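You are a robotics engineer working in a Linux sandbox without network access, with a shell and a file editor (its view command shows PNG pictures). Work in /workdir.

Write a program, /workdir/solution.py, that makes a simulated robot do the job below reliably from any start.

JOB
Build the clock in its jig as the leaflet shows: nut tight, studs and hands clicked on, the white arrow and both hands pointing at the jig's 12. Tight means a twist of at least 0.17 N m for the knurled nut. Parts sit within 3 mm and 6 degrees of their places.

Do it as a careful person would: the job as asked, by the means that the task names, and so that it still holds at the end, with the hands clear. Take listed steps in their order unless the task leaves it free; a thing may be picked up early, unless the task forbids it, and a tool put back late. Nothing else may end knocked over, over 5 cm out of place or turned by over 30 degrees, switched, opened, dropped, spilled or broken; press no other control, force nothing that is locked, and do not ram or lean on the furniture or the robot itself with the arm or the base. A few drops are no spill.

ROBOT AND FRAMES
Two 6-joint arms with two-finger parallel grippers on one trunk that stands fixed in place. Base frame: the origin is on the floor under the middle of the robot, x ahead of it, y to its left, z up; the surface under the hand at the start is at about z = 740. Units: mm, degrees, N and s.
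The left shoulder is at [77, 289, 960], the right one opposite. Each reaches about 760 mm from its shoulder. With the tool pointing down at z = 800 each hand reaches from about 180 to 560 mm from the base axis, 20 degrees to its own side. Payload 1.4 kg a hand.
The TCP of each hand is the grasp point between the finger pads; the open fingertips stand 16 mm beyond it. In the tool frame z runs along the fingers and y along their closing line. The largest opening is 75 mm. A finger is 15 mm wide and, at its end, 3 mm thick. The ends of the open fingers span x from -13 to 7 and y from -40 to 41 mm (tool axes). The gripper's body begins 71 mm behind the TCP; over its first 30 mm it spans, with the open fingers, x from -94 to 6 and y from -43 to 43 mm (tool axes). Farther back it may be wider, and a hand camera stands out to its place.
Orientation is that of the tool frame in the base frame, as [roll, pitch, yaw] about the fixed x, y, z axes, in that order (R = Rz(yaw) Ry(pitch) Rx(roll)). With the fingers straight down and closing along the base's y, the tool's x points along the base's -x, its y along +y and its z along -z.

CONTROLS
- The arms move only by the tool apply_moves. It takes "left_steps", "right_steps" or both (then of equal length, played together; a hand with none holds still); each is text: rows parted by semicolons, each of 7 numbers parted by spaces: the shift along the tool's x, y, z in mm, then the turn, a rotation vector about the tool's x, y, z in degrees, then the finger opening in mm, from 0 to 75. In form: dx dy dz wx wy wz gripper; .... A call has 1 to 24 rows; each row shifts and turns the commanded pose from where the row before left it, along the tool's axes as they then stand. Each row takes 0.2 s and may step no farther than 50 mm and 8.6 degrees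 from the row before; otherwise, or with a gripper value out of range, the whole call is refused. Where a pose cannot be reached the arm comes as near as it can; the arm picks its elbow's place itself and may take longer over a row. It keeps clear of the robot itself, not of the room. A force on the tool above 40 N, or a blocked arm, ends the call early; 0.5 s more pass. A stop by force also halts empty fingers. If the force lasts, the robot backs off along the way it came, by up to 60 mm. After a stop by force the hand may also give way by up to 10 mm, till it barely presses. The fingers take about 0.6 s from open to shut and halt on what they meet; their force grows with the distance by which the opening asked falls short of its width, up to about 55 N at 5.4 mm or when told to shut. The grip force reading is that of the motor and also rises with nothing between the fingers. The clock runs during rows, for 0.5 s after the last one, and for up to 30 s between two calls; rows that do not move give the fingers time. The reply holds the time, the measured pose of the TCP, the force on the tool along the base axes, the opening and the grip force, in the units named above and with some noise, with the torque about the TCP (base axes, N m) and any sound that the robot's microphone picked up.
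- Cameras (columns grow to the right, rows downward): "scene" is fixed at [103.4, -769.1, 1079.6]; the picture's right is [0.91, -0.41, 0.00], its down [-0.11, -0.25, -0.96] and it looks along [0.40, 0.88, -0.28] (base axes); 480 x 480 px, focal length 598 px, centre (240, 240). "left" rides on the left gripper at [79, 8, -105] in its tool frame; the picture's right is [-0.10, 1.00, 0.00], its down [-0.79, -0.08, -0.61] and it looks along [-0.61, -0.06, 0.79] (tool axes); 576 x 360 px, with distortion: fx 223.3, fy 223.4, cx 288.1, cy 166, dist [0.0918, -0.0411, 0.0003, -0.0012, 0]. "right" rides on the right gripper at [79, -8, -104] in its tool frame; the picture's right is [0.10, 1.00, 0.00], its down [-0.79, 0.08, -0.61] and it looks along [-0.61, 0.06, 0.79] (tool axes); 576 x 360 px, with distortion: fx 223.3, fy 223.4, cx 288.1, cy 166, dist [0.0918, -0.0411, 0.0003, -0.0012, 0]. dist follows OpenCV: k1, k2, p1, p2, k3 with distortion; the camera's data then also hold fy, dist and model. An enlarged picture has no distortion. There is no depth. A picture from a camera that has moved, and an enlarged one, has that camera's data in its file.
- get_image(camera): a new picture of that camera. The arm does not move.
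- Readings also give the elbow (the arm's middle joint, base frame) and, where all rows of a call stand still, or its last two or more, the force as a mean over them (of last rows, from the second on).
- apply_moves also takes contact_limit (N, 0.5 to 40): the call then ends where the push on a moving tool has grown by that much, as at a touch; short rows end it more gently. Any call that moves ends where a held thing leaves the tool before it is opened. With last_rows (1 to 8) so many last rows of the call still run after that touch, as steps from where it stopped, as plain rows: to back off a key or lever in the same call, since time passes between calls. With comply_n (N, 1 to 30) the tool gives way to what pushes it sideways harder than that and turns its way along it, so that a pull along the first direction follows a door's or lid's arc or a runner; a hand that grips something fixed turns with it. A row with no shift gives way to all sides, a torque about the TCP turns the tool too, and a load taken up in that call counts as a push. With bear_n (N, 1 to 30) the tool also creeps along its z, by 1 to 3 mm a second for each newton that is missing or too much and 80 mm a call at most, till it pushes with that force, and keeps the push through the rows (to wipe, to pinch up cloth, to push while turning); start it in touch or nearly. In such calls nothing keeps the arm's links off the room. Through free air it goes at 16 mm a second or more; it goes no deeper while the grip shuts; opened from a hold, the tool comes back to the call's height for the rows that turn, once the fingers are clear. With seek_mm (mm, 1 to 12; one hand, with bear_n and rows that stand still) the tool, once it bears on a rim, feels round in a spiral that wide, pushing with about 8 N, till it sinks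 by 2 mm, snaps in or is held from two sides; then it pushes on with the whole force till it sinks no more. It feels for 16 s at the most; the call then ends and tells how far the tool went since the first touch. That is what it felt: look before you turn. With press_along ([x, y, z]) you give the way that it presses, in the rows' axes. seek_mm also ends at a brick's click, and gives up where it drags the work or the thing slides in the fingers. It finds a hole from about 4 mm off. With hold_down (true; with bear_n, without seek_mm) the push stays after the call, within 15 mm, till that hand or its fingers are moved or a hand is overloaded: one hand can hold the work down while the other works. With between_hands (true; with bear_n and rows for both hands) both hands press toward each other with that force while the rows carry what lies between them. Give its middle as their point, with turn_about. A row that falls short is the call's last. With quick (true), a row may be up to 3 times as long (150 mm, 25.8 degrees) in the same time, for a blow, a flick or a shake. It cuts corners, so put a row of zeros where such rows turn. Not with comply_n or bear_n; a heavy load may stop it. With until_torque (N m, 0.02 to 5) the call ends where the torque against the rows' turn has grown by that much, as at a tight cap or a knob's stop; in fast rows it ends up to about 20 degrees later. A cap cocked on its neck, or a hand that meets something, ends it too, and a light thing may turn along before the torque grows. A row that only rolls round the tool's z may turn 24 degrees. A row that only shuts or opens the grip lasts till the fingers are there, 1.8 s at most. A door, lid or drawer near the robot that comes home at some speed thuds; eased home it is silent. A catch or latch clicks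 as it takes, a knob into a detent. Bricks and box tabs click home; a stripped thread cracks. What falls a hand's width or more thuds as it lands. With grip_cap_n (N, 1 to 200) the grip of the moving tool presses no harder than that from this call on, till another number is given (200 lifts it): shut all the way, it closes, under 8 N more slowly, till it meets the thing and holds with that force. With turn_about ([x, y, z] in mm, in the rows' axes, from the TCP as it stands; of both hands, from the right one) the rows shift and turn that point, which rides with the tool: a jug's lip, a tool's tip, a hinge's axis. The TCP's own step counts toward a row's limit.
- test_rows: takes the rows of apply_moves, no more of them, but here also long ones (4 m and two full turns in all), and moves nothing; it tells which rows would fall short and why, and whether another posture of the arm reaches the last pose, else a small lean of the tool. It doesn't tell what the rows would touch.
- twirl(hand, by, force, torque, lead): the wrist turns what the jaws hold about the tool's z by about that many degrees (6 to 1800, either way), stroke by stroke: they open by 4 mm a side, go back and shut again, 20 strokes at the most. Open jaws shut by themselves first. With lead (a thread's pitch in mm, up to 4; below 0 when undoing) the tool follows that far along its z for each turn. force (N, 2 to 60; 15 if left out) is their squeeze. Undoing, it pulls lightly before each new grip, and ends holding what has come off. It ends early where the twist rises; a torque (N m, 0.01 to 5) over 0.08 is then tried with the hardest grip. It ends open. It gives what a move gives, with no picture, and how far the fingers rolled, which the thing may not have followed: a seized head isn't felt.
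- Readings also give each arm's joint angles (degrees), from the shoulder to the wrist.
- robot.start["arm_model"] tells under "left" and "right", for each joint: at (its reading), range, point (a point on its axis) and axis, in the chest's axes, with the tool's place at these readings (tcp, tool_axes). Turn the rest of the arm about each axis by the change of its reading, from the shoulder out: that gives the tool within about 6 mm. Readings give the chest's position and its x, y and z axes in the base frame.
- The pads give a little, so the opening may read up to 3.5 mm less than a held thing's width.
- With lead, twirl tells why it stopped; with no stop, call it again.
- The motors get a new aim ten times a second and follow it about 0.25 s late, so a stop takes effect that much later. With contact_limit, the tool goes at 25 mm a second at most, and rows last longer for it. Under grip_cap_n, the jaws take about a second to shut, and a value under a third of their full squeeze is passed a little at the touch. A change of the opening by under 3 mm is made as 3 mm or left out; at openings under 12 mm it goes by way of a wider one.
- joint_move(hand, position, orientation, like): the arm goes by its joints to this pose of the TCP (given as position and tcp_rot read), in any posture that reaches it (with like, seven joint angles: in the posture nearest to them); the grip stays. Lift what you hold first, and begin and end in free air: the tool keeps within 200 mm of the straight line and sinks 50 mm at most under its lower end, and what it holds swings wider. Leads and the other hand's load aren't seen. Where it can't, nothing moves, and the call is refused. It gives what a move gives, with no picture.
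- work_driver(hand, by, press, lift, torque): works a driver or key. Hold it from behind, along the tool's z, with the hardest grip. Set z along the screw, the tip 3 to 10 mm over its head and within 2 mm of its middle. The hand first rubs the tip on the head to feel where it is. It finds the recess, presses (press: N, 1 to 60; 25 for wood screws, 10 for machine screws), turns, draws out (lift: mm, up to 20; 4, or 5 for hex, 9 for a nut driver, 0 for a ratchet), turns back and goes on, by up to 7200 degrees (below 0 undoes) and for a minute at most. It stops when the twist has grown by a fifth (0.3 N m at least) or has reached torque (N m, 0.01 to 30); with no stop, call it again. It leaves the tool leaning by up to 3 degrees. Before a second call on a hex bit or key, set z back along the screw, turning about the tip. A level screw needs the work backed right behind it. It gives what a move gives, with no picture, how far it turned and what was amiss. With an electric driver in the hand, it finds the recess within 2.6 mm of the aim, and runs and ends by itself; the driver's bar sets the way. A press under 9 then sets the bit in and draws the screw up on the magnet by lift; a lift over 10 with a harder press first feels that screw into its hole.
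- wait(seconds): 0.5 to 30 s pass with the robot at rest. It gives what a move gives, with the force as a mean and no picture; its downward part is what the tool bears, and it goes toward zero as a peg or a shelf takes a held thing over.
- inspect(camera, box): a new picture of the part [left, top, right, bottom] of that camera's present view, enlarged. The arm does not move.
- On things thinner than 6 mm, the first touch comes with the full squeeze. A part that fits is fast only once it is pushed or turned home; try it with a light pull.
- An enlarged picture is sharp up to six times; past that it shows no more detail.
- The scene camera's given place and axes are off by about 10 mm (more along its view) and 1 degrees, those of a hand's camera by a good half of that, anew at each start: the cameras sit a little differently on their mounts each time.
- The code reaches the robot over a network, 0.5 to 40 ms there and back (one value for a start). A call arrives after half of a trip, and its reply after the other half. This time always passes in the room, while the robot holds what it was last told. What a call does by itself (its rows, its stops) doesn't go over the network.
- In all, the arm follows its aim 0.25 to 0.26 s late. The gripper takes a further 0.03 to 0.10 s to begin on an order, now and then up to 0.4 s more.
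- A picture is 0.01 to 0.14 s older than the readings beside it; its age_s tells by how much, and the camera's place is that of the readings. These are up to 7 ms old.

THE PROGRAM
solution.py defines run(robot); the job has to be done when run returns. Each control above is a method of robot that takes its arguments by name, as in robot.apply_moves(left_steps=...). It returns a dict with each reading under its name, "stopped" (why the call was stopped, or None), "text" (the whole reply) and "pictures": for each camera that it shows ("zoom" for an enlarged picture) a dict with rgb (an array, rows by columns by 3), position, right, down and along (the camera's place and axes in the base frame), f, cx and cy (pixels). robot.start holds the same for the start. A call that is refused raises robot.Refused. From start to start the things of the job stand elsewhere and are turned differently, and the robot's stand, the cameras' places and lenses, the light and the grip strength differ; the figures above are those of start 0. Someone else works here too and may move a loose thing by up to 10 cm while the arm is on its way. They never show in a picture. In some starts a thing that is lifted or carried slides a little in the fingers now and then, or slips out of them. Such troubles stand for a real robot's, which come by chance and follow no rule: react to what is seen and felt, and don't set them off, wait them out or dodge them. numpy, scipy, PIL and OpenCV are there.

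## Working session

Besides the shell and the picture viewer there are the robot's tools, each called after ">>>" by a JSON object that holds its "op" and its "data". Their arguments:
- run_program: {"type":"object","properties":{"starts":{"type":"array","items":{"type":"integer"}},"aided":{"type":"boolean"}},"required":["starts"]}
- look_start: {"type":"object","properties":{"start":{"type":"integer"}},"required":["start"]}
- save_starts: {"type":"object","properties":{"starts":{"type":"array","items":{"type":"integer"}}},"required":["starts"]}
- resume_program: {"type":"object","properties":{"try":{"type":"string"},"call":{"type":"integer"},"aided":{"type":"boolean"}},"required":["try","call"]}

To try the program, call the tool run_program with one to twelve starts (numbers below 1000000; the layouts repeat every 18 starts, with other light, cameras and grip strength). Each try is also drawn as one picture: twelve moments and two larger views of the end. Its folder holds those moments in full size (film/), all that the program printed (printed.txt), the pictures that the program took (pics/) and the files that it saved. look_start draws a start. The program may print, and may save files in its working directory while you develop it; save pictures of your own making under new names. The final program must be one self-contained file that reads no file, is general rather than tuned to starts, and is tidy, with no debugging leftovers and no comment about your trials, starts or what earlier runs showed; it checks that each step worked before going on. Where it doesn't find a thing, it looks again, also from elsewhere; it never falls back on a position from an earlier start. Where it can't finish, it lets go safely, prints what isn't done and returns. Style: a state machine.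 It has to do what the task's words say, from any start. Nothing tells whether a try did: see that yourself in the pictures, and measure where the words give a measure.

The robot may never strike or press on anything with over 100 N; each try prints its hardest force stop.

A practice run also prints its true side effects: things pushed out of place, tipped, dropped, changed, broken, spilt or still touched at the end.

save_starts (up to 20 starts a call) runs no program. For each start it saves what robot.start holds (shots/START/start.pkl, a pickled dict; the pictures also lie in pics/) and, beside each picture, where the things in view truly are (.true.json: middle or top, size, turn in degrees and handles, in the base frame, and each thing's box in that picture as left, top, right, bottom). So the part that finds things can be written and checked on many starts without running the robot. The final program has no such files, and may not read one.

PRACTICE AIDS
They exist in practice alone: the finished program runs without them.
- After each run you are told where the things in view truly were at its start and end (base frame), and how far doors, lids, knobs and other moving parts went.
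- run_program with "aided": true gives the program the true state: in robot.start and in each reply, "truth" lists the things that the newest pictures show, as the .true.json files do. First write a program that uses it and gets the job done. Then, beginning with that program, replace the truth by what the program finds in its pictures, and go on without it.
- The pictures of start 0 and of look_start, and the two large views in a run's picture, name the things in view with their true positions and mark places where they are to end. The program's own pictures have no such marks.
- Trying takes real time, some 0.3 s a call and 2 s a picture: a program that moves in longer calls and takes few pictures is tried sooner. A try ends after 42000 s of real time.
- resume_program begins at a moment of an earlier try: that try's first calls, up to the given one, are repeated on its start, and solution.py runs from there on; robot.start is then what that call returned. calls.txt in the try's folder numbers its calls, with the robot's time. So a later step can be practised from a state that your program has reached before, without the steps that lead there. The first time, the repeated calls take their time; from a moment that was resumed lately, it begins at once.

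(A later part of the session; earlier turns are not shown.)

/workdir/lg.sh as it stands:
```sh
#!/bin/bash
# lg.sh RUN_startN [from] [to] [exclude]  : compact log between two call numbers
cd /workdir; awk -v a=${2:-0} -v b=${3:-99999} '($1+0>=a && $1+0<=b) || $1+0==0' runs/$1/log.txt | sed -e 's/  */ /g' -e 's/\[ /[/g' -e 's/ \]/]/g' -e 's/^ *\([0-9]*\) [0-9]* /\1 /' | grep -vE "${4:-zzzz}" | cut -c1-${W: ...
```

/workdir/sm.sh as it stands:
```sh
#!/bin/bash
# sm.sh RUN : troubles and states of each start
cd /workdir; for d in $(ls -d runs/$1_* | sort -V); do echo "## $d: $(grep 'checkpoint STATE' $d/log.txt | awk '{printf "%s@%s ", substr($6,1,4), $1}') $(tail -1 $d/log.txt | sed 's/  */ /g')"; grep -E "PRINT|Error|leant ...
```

```bash
cd /workdir && for d in runs/05[57]_*; do grep -n "apply_moves stopped.*left the tool" $d/log.txt | cut -d: -f1 | while read n; do echo "## $d"; head -$n $d/log.txt | grep -E "LEG|STATE" | tail -1 | sed 's/  */ /g' | cut -c1-120; head -$((n+4)) $d/log.txt | tail -9 | grep -v PRINT | sed -e 's/  */ /g' -e 's/; the commanded.*//' | cut -c1-110; done; done
```

```text
## runs/055_start1
 756 1072 LEG quarter stud l0 l@[302. -46. 757.] h-50 t10 > l@[452. 156. 788.] h-13 t10 face
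 760 1079 see look QUARTER_STUD 0.77/1.00 [302.7 -46.3 757. ] yaw 0.4 lean 0.0
 761 1083 reach l [-0.7 0.1 0.6] F [-1. -0.4 -0.8] gap 29.7
 762 1083 see look QUARTER_STUD 0.78/1.00 [302.3 -46.4 757. ] yaw 0.4 lean 0.1
 763 1084 opening 0 l [301.6 -46.3 777.8] F [-0.09 0.12 0. ] gap 14.5
 765 1089 >> apply_moves stopped in row 9 (left hand): the held thing left the tool
 768 1092 opening 30 l [400.1 57.1 856. ] F [-0.01 -0.07 -0.13] gap 30.0
 769 1094 plan quarter stud [400.4 56.9 835.3] y21 l0 l@[400. 57. 835.] h-29 t9 > l@[452. 156. 788.] h-63 t10 
 772 1097 recognise quarter stud False 0.00/0.00/0.00 [382.4 52.7 754.1] y0 l0.0
## runs/055_start2
 420 562 LEG washer l0 l@[439. 31. 744.] h-32 t25 > l@[614. 184. 788.] h-11 t25 face
 424 572 see look WASHER 0.84/1.00 [437.4 30. 743.1] yaw -141.5 lean 0.3
 425 576 reach l [-0.5 -1.1 2. ] F [ 0.3 -0.1 0.4] gap 39.2
 426 576 see look WASHER 0.89/1.00 [438.2 29.5 742. ] yaw -141.5 lean 0.1
 427 577 LOWER 2.1 l [433.2 31.5 758.5] F [-2.9 1.7 3.9] gap 39.2
 428 580 >> apply_moves stopped in row 3 (left hand): the held thing left the tool
 431 583 opening 38 l [434.8 32.2 761.2] F [ 0.46 -0.12 -0.46] gap 38.1
 432 585 plan washer [438.2 29.5 742. ] y-142 l0 l@[438. 30. 742.] h-81 t25 > l@[614. 184. 788.] h-11 t25 face
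 435 588 recognise washer True 0.83/0.80/1.00 [441.4 28.3 739.8] y-0 l0.1
## runs/055_start3
 453 602 LEG washer l0 r@[ 339. -305. 757.] h20 t35 > r@[510. 123. 788.] h43 t35 face
 465 627 reach r [2.3 1.4 4.6] F [1.4 2.5 0. ] gap 22.1
 466 627 see look WASHER 0.86/0.70 [512.9 124.2 835.3] yaw 23.0 lean 2.4
 466 627 held vs plan [1.1 0.2 1.5] [ 0.2 -2. -0.1]
 467 627 see refit FACE 0.90/0.64 [510.1 123.2 783.9] yaw 175.6 lean 0.1
 468 630 >> apply_moves stopped in row 10 (right hand): the held thing left the tool
 471 633 opening 38 r [504.4 119.5 837. ] F [0.61 0.52 0.18] gap 38.1
 472 635 plan washer [507.2 123. 821.1] y23 l0 l@[507. 123. 821.] h-17 t10 > l@[510. 123. 788.] h-17 t10 face
 478 649 recognise washer True 0.65/0.51/1.00 [510.8 124.2 787.8] y0 l0.1
## runs/055_start3
1568 2546 LEG hour stud l0 l@[ 313. -116. 757.] h-51 t20 > l@[548. 47. 788.] h-24 t20 face
1589 2581 see refit FACE 0.85/0.20 [508.8 123.8 782.7] yaw 176.8 lean 0.1
1593 2588 see look HOUR_STUD 0.64/0.42 [ 316.1 -121.4 806.5] yaw -0.9 lean 1.5
1593 2588 held vs plan [-2.4 -0.1 -1. ] [-0.1 0.2 0.1]
1594 2590 >> apply_moves stopped in row 8 (left hand): the held thing left the tool
1597 2592 opening 12 l [ 312.8 -112.6 796.5] F [-0.42 0.26 0.15] gap 12.0
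1603 2604 opening 38 r [ 236.7 -472.3 987.1] F [ 0.11 -0.07 0.05] gap 38.4
1607 2610 see discover TRAY 0.81/0.89 [ 360.1 -181.9 739.3] yaw 1.8 lean 0.2
## runs/055_start5
 914 1418 LEG quarter stud l180 l@[359. -29. 750.] h-41 t45 > l@[425. 240. 748.] h90 t-35 
 919 1431 reach l [-0.1 -0.8 1.1] F [-0.7 0. 0.3] gap 29.7
 920 1431 see look QUARTER_STUD 0.74/1.00 [360.9 -30. 751. ] yaw 179.1 lean 179.7
 921 1433 LOWER 2.4 l [355. -27.1 756.7] F [-4.2 4.3 4.6] gap 29.7
 922 1435 opening 0 l [356. -26.5 756.9] F [-1.92 1.87 3.58] gap 14.6
 925 1443 >> apply_moves stopped in row 3 (left hand): the held thing left the tool
 928 1446 opening 30 l [425. 240.8 794.9] F [-0.84 -0.48 0. ] gap 30.0
 929 1448 plan quarter stud [425.2 236. 788. ] y-91 l90 l@[425. 236. 788.] h-91 t10 > l@[410. 45. 748.] h-120 
 933 1457 recognise quarter stud False 0.02/0.03/1.00 [425.2 236.2 788. ] y-14 l100.9
## runs/055_start7
 743 1094 == checkpoint STATE ARROW real 1199 cpu 82
 911 1445 TURN 1 True 0.14
 912 1446 TURN 1 True 0.02
 913 1447 TURN 1 True 0.18
 914 1448 TURN 1 True 0.26
 915 1448 >> apply_moves stopped in row 1 (left hand): the held thing left the tool
 916 1449 TURN 1 False 0.00
 918 1451 opening 36 l [565.4 200.7 806.9] F [-1.4 0.23 0.39] gap 35.1
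 919 1451 see refit FACE 0.92/0.49 [549.3 191.8 783.3] yaw -0.6 lean 0.1
 922 1458 reach l [1. 0.3 3.4] F [0.7 0. 0.4] gap 35.1
## runs/055_start8
 334 309 == checkpoint STATE FACE real 380 cpu 59
 349 339 reach l [-0.1 -0.6 -0.8] F [-0.3 -0.4 0.3] gap 27.0
 350 339 see refit FACE 0.73/0.82 [428.9 564.3 779.2] yaw 18.9 lean 0.4
 351 342 reach l [-0.5 -2.4 -1.1] F [-0.2 1.3 -0.8] gap 27.0
 354 347 opening 0 l [348.2 567.4 801.1] F [1.07 0.6 4.62] gap 6.1
 356 353 >> apply_moves stopped in row 5 (left hand): the held thing left the tool
 359 355 opening 14 l [369.2 517.1 895.7] F [ 0.01 0.25 -0.44] gap 13.9
 363 363 opening 26 l [323.3 522.6 976.9] F [ 0.07 -0.53 -0.08] gap 26.1
 368 370 opening 75 r [409.7 51.9 991.5] F [-0.51 -0.42 -0.21] gap 75.1
## runs/057_start10
 475 581 LEG washer l0 l@[ 382. -211. 756.] h-42 t35 > l@[565. 192. 788.] h-12 t35 face
 479 591 reach l [-0.6 0. 1. ] F [-1.1 1.8 1. ] gap 38.9
 480 591 see look WASHER 0.85/0.92 [ 382.6 -208.4 755.7] yaw 138.3 lean 0.2
 481 594 reach l [ 0.2 -1. 0.6] F [ 0.3 -0.7 -0.1] gap 38.9
 482 594 see look WASHER 0.87/0.91 [ 382.3 -210. 756. ] yaw 138.3 lean 0.3
 483 598 >> apply_moves stopped in row 3 (left hand): the held thing left the tool
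 486 601 opening 38 l [ 390.6 -208.1 775.9] F [-0.03 0.1 0.18] gap 38.0
 487 602 plan washer [ 382.3 -210. 756. ] y-222 l0 r@[ 382. -210. 756.] h18 t15 > r@[455. 45. 740.] h40 t15 > 
 493 616 recognise washer False 0.20/0.11/0.93 [ 369.5 -201.9 756. ] y138 l0.1
## runs/057_start10
2195 3507 LEG hour stud l0 l@[ 362. -153. 757.] h-49 t30 > l@[616. 126. 788.] h-12 t30 face
2215 3545 see look HOUR_STUD 0.62/0.52 [615.9 128.8 791.2] yaw 38.2 lean 1.8
2215 3545 held vs plan [ 3.8 -0.5 0.5] [-0. -4.6 0.1]
2216 3545 see refit ? 0.84/0.38 [562.7 192.9 781.6] yaw 98.2 lean 0.1
2216 3545 SEEN [-0.5 2.3 3.5] 
2217 3546 >> apply_moves stopped in row 4 (left hand): the held thing left the tool
2218 3547 >> joint_move heard: thud
2220 3549 opening 26 l [615.9 138.8 807.7] F [0.48 0.13 1.35] gap 26.1
2221 3550 plan hour stud [615.3 138. 784.9] y39 l0 l@[615. 138. 785.] h-51 t30 > l@[615. 127. 788.] h-42 t30 f
## runs/057_start12
 445 546 LEG washer l0 l@[ 333. -216. 756.] h-48 t30 > l@[518. 171. 788.] h-19 t30 face
 450 558 see look WASHER 0.79/0.91 [ 336.1 -216.1 755.9] yaw 21.6 lean 0.3
 453 567 reach l [-0.1 0.5 0.3] F [-0.4 0.5 -0.7] gap 39.0
 454 567 see look WASHER 0.80/0.91 [ 336.1 -216.7 756. ] yaw 21.6 lean 0.3
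 455 569 opening 0 l [ 339.2 -213.6 771.9] F [0.54 0.9 0.02] gap 22.1
 457 575 >> apply_moves stopped in row 18 (left hand): the held thing left the tool
 460 578 opening 38 l [513.5 148.1 853.9] F [-1.68 0.47 -0.44] gap 38.0
 461 580 plan washer [513. 148.6 837.9] y49 l0 l@[513. 149. 838.] h29 t14 > l@[518. 171. 788.] h31 t15 face
 464 584 recognise washer False 0.48/0.34/1.00 [514.3 157.4 837.8] y51 l0.0
## runs/057_start12
1556 2062 LEG hour stud l0 l@[360. -72. 757.] h-50 t10 > l@[463. 237. 788.] h-10 t10 face
1561 2072 see look HOUR_STUD 0.73/1.00 [361. -71.5 756.9] yaw 0.4 lean 0.0
1562 2076 reach l [-0.4 -0. 0.1] F [ 0.5 -1.1 0. ] gap 26.0
1563 2076 see look HOUR_STUD 0.67/0.94 [361.2 -71.5 757. ] yaw 0.5 lean 0.0
1564 2078 opening 0 l [360.2 -71. 777.6] F [-0.92 1.14 -0.16] gap 10.4
1566 2082 >> apply_moves stopped in row 5 (left hand): the held thing left the tool
1569 2084 opening 26 l [392.4 -30. 854.8] F [-0.87 0.78 -0.23] gap 26.0
1570 2086 plan hour stud [393. -30.5 834.1] y7 l0 l@[393. -31. 834.] h-43 t9 > l@[453. 118. 788.] h-20 t10 fac
1573 2090 recognise hour stud False 0.28/0.08/0.48 [399. -25.9 763. ] y-19 l90.0
## runs/057_start15
 485 531 LEG washer l20 l@[282. -83. 755.] h-92 t10 > l@[451. 293. 788.] h-30 t-10 face
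 491 544 reach l [ 0.4 -1.1 2.4] F [ 1.3 -0.9 -0.1] gap 38.1
 492 544 see look WASHER 0.74/1.00 [281.2 -84.3 754.6] yaw 88.2 lean 20.0
 493 546 LOWER 7.9 l [283.3 -84. 772.5] F [-0.8 2.1 3.9] gap 38.1
 494 548 opening 0 l [282.4 -83. 772.5] F [-1.22 2.01 3.96] gap 22.0
 495 550 >> apply_moves stopped in row 4 (left hand): the held thing left the tool
 498 552 opening 38 l [279.1 -78.4 774.9] F [0.09 0.12 0.01] gap 38.1
 499 554 plan washer [278.9 -79.4 757. ] y86 l20 l@[279. -79. 757.] h-92 t9 > l@[451. 293. 788.] h30 t-10 face
 502 558 recognise washer True 0.91/0.88/1.00 [279. -82.6 748.7] y93 l25.0
## runs/057_start15
 555 665 LEG nut l0 l@[468. -15. 749.] h-26 t15 > l@[451. 293. 796.] h20 t15 face
 560 675 see look NUT 0.69/1.00 [468. -15.9 748.9] yaw 143.7 lean 0.1
 563 685 reach l [ 0.4 -0.3 2.7] F [-2.2 1.5 0.8] gap 35.3
 564 685 see look NUT 0.71/1.00 [467.7 -14.4 748.7] yaw 143.8 lean 0.1
 565 687 opening 0 l [468.1 -16.3 771.1] F [-0.45 0.67 0.61] gap 20.3
 566 689 >> apply_moves stopped in row 5 (left hand): the held thing left the tool
 569 692 opening 36 l [461.4 -10.1 785.2] F [-1.46 1.36 -0.29] gap 35.0
 570 694 plan nut [458.7 -10.4 762.6] y-216 l0 l@[459. -10. 763.] h-26 t8 > l@[451. 293. 796.] h70 t10 face
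 573 696 recognise nut True 0.67/0.47/1.00 [458.7 -10.8 749. ] y1 l0.1
## runs/057_start15
 738 1040 LEG quarter stud l0 l@[362. 42. 757.] h-30 t10 > l@[366. 290. 788.] h2 t10 face
 743 1048 see look QUARTER_STUD 0.70/1.00 [362.5 42.2 757. ] yaw -0.0 lean 0.1
 744 1052 reach l [-0.3 -1. -0.4] F [ 1.7 -1.3 -1.4] gap 30.4
 745 1052 see look QUARTER_STUD 0.75/1.00 [362.8 42. 757.3] yaw -0.0 lean 0.1
 746 1054 opening 0 l [361.8 41.4 776.5] F [ 0.53 -0.6 0.08] gap 14.3
 748 1057 >> apply_moves stopped in row 4 (left hand): the held thing left the tool
 751 1059 opening 30 l [374.8 73.9 856.9] F [ 0.54 -0.05 0.01] gap 30.1
 752 1061 plan quarter stud [374.9 73.6 837.5] y4 l0 l@[375. 74. 838.] h-26 t10 > l@[453. 209. 788.] h-8 t10 f
 755 1064 recognise quarter stud False 0.39/0.31/0.16 [368.2 79.4 762.5] y120 l40.0
## runs/057_start16
 368 278 LEG movement l1 r@[ 496. -127. 745.] h50 t25 > r@[478. 71. 762.] h20 t25 jig
 373 287 see look MOVEMENT 0.67/0.65 [ 497.4 -122.8 744. ] yaw -60.3 lean 0.7
 375 293 reach r [-0.4 0.8 0.4] F [-0.7 0. 0.3] gap 21.6
 376 293 see look MOVEMENT 0.64/0.60 [ 497. -121.7 744.3] yaw -60.3 lean 0.5
 377 295 opening 0 r [ 495.6 -124.4 784.8] F [-0.35 -0.13 0.41] gap 6.2
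 379 298 >> apply_moves stopped in row 3 (right hand): the held thing left the tool
 382 300 opening 22 r [ 501.8 -101.8 867.3] F [-0.32 0.17 -0.39] gap 22.0
 383 302 plan movement [503.6 -98.7 826.7] y-63 l0 r@[504. -99. 827.] h87 t25 > r@[478. 71. 762.] h60 t25 jig
 386 307 recognise movement False 0.31/0.16/1.00 [ 500.6 -119.8 746.1] y42 l4.9
```

```bash
cd /workdir && ./lg.sh 057_start10 2195 2217 "see refit|plan hour" | tail -n +2 | cut -c1-100; N=40 ./sm.sh 057 | sed -n '/start15/,/start16/p' | tail -n +18 | cut -c1-100; grep -E "LEG" runs/057_start15/log.txt | tail -12 | sed 's/  */ /g'
```

```text
2195 recognise hour stud True 0.68/0.53/1.00 [361.9 -153. 756.6] y1 l0.0
2195 LEG hour stud l0 l@[362. -153. 757.] h-49 t30 > l@[616. 126. 788.] h-12 t30 face
2196 opening 26 l [334.7 -148.1 860.9] F [-0.88 0.94 -0.36] gap 27.0
2199 reach l [1.1 1.2 -2.1] F [-1.9 3.6 -0.4] gap 27.0
2200 see look HOUR_STUD 0.69/0.88 [362.9 -151.2 756.5] yaw 0.6 lean 0.0
2203 reach l [1.4 -2. 2.7] F [-0.3 0.5 0.1] gap 27.0
2204 see look HOUR_STUD 0.70/0.86 [361.9 -152.7 756.6] yaw 0.6 lean 0.0
2205 opening 0 l [361.1 -151.5 779.8] F [-0.25 0.9 0.16] gap 9.3
2209 reach l [-0.3 -0.5 0.6] F [-0.6 -0.7 -0.1] gap 9.3
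2210 see look HOUR_STUD 0.48/0.62 [611.3 126.8 803.4] yaw 38.2 lean 2.6
2210 held vs plan [4.5 -0.3 -0.5] [-0.1 -2.7 0.1]
2213 reach l [1.4 1.7 0.9] F [3.6 -0.8 0.1] gap 9.3
2214 LOWER 4.4 l [-0.1 0.3 2.8] F [-6.8 2.5 0.7] gap 9.0
2215 see look HOUR_STUD 0.62/0.52 [615.9 128.8 791.2] yaw 38.2 lean 1.8
2215 held vs plan [3.8 -0.5 0.5] [-0. -4.6 0.1]
2216 SEEN [-0.5 2.3 3.5] 
2217 >> apply_moves stopped in row 4 (left hand): the held thing left the tool; the commanded pose i
2509 3662 PRINT Trying again: the hour stud does not find its place on the face.
2648 3867 PRINT Trying again: the hour stud does not find its place on the face.
2784 4067 PRINT Trying again: the hour stud does not find its place on the face.
3250 4648 PRINT HOUR_STUDS: no loose hour stud is to be seen.
3562 4867 PRINT HOUR_STUDS: no loose hour stud is to be seen.
3570 4879 PRINT Not done: not all hour studs are clicked on; the hour hand is not clicked on; the mi
## runs/057_start16: SURV@0 PART@90 MOVE@342 GASK@419 FACE@449 ARRO@495 WASH@542 NUT@609 PART@794 NU
2113 3096 LEG hour stud l90 l@[466. 71. 756.] h-29 t50 > l@[379. 250. 788.] h-127 t-40 face
2247 3289 LEG hour stud l90 l@[465. 71. 755.] h-29 t50 > l@[411. 220. 788.] h-128 t-40 face
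2385 3490 LEG hour stud l91 l@[462. 72. 756.] h-28 t51 > l@[494. 224. 788.] h-119 t-40 face
2522 3686 LEG hour stud l91 l@[461. 71. 756.] h-28 t51 > l@[523. 254. 788.] h-119 t-40 face
2662 3894 LEG hour stud l91 l@[460. 72. 756.] h-27 t51 > l@[378. 252. 788.] h-99 t-40 face
2797 4091 LEG hour stud l91 l@[460. 70. 756.] h-27 t46 > l@[277. 92. 757.] h-94 t-35 tray
2845 4164 LEG hour stud l0 l@[276. 92. 757.] h-47 t10 > l@[523. 252. 788.] h1 t10 face
2879 4216 LEG hour stud l90 l@[565. 185. 746.] h-86 t10 > l@[410. 15. 755.] h50 t10 
2903 4263 LEG hour stud l90 l@[405. 18. 755.] h-59 t50 > l@[276. 92. 757.] h-84 t-30 tray
2950 4333 LEG hour stud l0 l@[276. 92. 757.] h-50 t10 > l@[378. 251. 788.] h1 t10 face
3000 4390 LEG hour stud l90 l@[327. 102. 763.] h-81 t50 > l@[275. 92. 757.] h-83 t-30 tray
3071 4494 LEG hour stud l0 l@[276. 91. 757.] h-50 t10 > l@[409. 220. 788.] h-9 t10 face
```

```bash
cd /workdir && wc -l src/*.py && cat build.sh && cat exp/p1.py
```

```text
   270 src/arm.py
    51 src/calib.py
   219 src/cell.py
    74 src/dev.py
   254 src/face.py
   122 src/geo.py
   316 src/grip.py
   192 src/job.py
    54 src/kin.py
   102 src/models.py
   187 src/parts.py
   139 src/plan.py
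    96 src/solid.py
   216 src/vision.py
  2292 total
#!/bin/bash
# build.sh final | build.sh exp/file.py [checkpoint]
cd /workdir
for p in $(cat src/ORDER); do cat src/$p.py; done > solution.py
if [ "$1" != final ]; then cat src/dev.py >> solution.py; echo "RESUME='${2:+/workdir/$2}'" >> solution.py; cat exp/h.py $1 >> solution.py; fi
python3 -m py_compile solution.py && (python3 -m pyflakes solution.py 2>/dev/null; wc -l solution.py)

# ---- dev driver: logs and checkpoints
def _wrap(owner,name,before=None,after=None):
    f=getattr(owner,name) if owner else globals()[name]
    def g(*a,**k):
        if before: before(*a,**k)
        r=f(*a,**k)
        if after: after(r,*a,**k)
        return r
    if owner: setattr(owner,name,g)
    else: globals()[name]=g
def P(p): return '%s y%.0f l%.1f'%(at(p).round(1),yaw_of(p),lean_of(p))
def G(g):
    t=np.degrees(np.arcsin(np.clip(-g.pose[2,0],-1,1)))
    return '%s@%s h%.0f t%.0f %s'%(g.arm.side[0],at(g.rest.pose).round(),bearing(-g.pose[:,0]),t,g.rest.base.name if g.rest.base else '')
_print=print
def print(*a,**k):
    if k: _print(*a,**k)
    else: say('PRINT',*a)
def st(arm,tag,goal=None):
    say('  ',tag,arm.side[0],(apply(arm.pose(),TIP[0])-apply(goal,TIP[0])).round(1) if goal is not None else at(arm.pose()).round(1),'F',arm.force,'gap %.1f'%arm.gap)
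_wrap(Planner,'route',after=lambda r,s,part,goals: say('plan',part.name,at(part.pose).round(1),'y%.0f l%.0f'%part.kind.stance(part.pose),' > '.join(G(g) for g in r)))
_wrap(Fitter,'transfer',before=lambda s,part,a,b: say('LEG',part.name,'l%.0f'%lean_of(part.pose),G(a),'>',G(b)))
_wrap(Arm,'reach',after=lambda r,s,pose,*a,**k: st(s,'reach',pose))
_wrap(Grip,'placing',after=lambda r,s,*a: setattr(Dev,'goal',r))
_wrap(Arm,'lower',after=lambda r,s,z: st(s,'LOWER %.1f'%(s.pose()[2,3]-z),Dev.goal if s.load else None))
_wrap(Grip,'work_in',after=lambda r,s,g: st(s.arm,'WORKED %s %.1f'%(s.kind.name,r),g))
_wrap(Arm,'stir',after=lambda r,s,pose,*a,**k: st(s,'stir',pose))
_wrap(Arm,'set_opening',after=lambda r,s,*a,**k: st(s,'opening %.0f'%s.opening))
_wrap(Arm,'settle',after=lambda r,s,pose,force=(0,0,0),*a,**k: sys._getframe(2).f_code.co_name in('work_in','press','pick','lay','thread','nudge_face') and st(s,'settle %s %s'%(sys._getframe(2).f_code.co_name,np.round(force,1)),pose))
_wrap(Grip,'watch',after=lambda r,s,*a: say('   held vs plan',(at(s.held)-at(s.planned)).round(1),to_step(s.held@inverse(s.planned))[3:].round(1)))
def _rf(r,*a,**k):
    f=sys._getframe(2)
_wrap(Grip,'seen_against',after=lambda e,s,*a: say('   SEEN',np.r_[apply(e,s.kind.foot)[:2],e[2,3]].round(1),'y%.1f'%yaw_of(e) if s.kind.pointed else ''))
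_wrap(Grip,'touch_off',after=lambda r,s,g,goal,place: say('   TOUCH',(at(r)-at(place)).round(1)))
_wrap(Grip,'feel_in',after=lambda r,s,*a: say('   FELT',s.kind.name,r))
_wrap(Grip,'play',after=lambda r,s,*a: say('   play',at(r).round(1)))
_wrap(NutDriver,'turn',after=lambda r,s,p,**k: say('   TURN',len(p),r,s.arm.torque[2]))
_wrap(Job,'face_in_jig',after=lambda r,s: say('   INJIG',r.round(1)))
_wrap(Fitter,'misfit',after=lambda r,s,arm,part,*a: say('MISFIT',part.name,r))
_wrap(Fitter,'install',before=lambda s,kind,*a: save(Dev.job,'install '+kind.name))
_cred=Finder.credible
def _c(view,kind,m,seen):
    r=_cred(view,kind,m,seen)
    if r or seen<.5:
        say('   recognise',kind.name,bool(r),'%.2f/%.2f/%.2f'%(m.score,m.weakest,m.seen),P(m.pose)); overlay(view,[(kind.shape,m.pose)],'rec %s %.2f %s'%(kind.name,m.score,bool(r)),'rec')
        with open('views.pkl','ab') as f: pickle.dump(('recognise',_names()[id(kind.shape)],m.pose,m.score,[pack(view)]),f)
    return r
Finder.credible=staticmethod(_c)
SKIP=open('/workdir/exp/SKIP').read().split()
for _s in list(State)[:-1]:
    def _b(job,_s=_s):
        save(job,'STATE '+_s.name)
        if _s.name==STOP: raise KeyboardInterrupt
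    if _s.name in SKIP: setattr(Job,_s.name.lower(),lambda job:None)
    _wrap(Job,_s.name.lower(),before=_b)
STOP=open('/workdir/exp/STOP').read().strip()
Job.TRIES=2
def run(robot):
    spy=Spy(robot)
    if RESUME:
        Dev.job=restore(RESUME)
        for a in Dev.job.cell.arms: a.offsets=getattr(a,'offsets',0.01*np.eye(6,7))
    else: Dev.job=Job(spy)
    try: Dev.job.run()
    except KeyboardInterrupt: say('stopped for development')
    except Exception: say(traceback.format_exc()); _print(traceback.format_exc()[-200:])
    say('END real %.0f cpu %.0f'%(time.time()-Dev.t0,time.process_time()))
```

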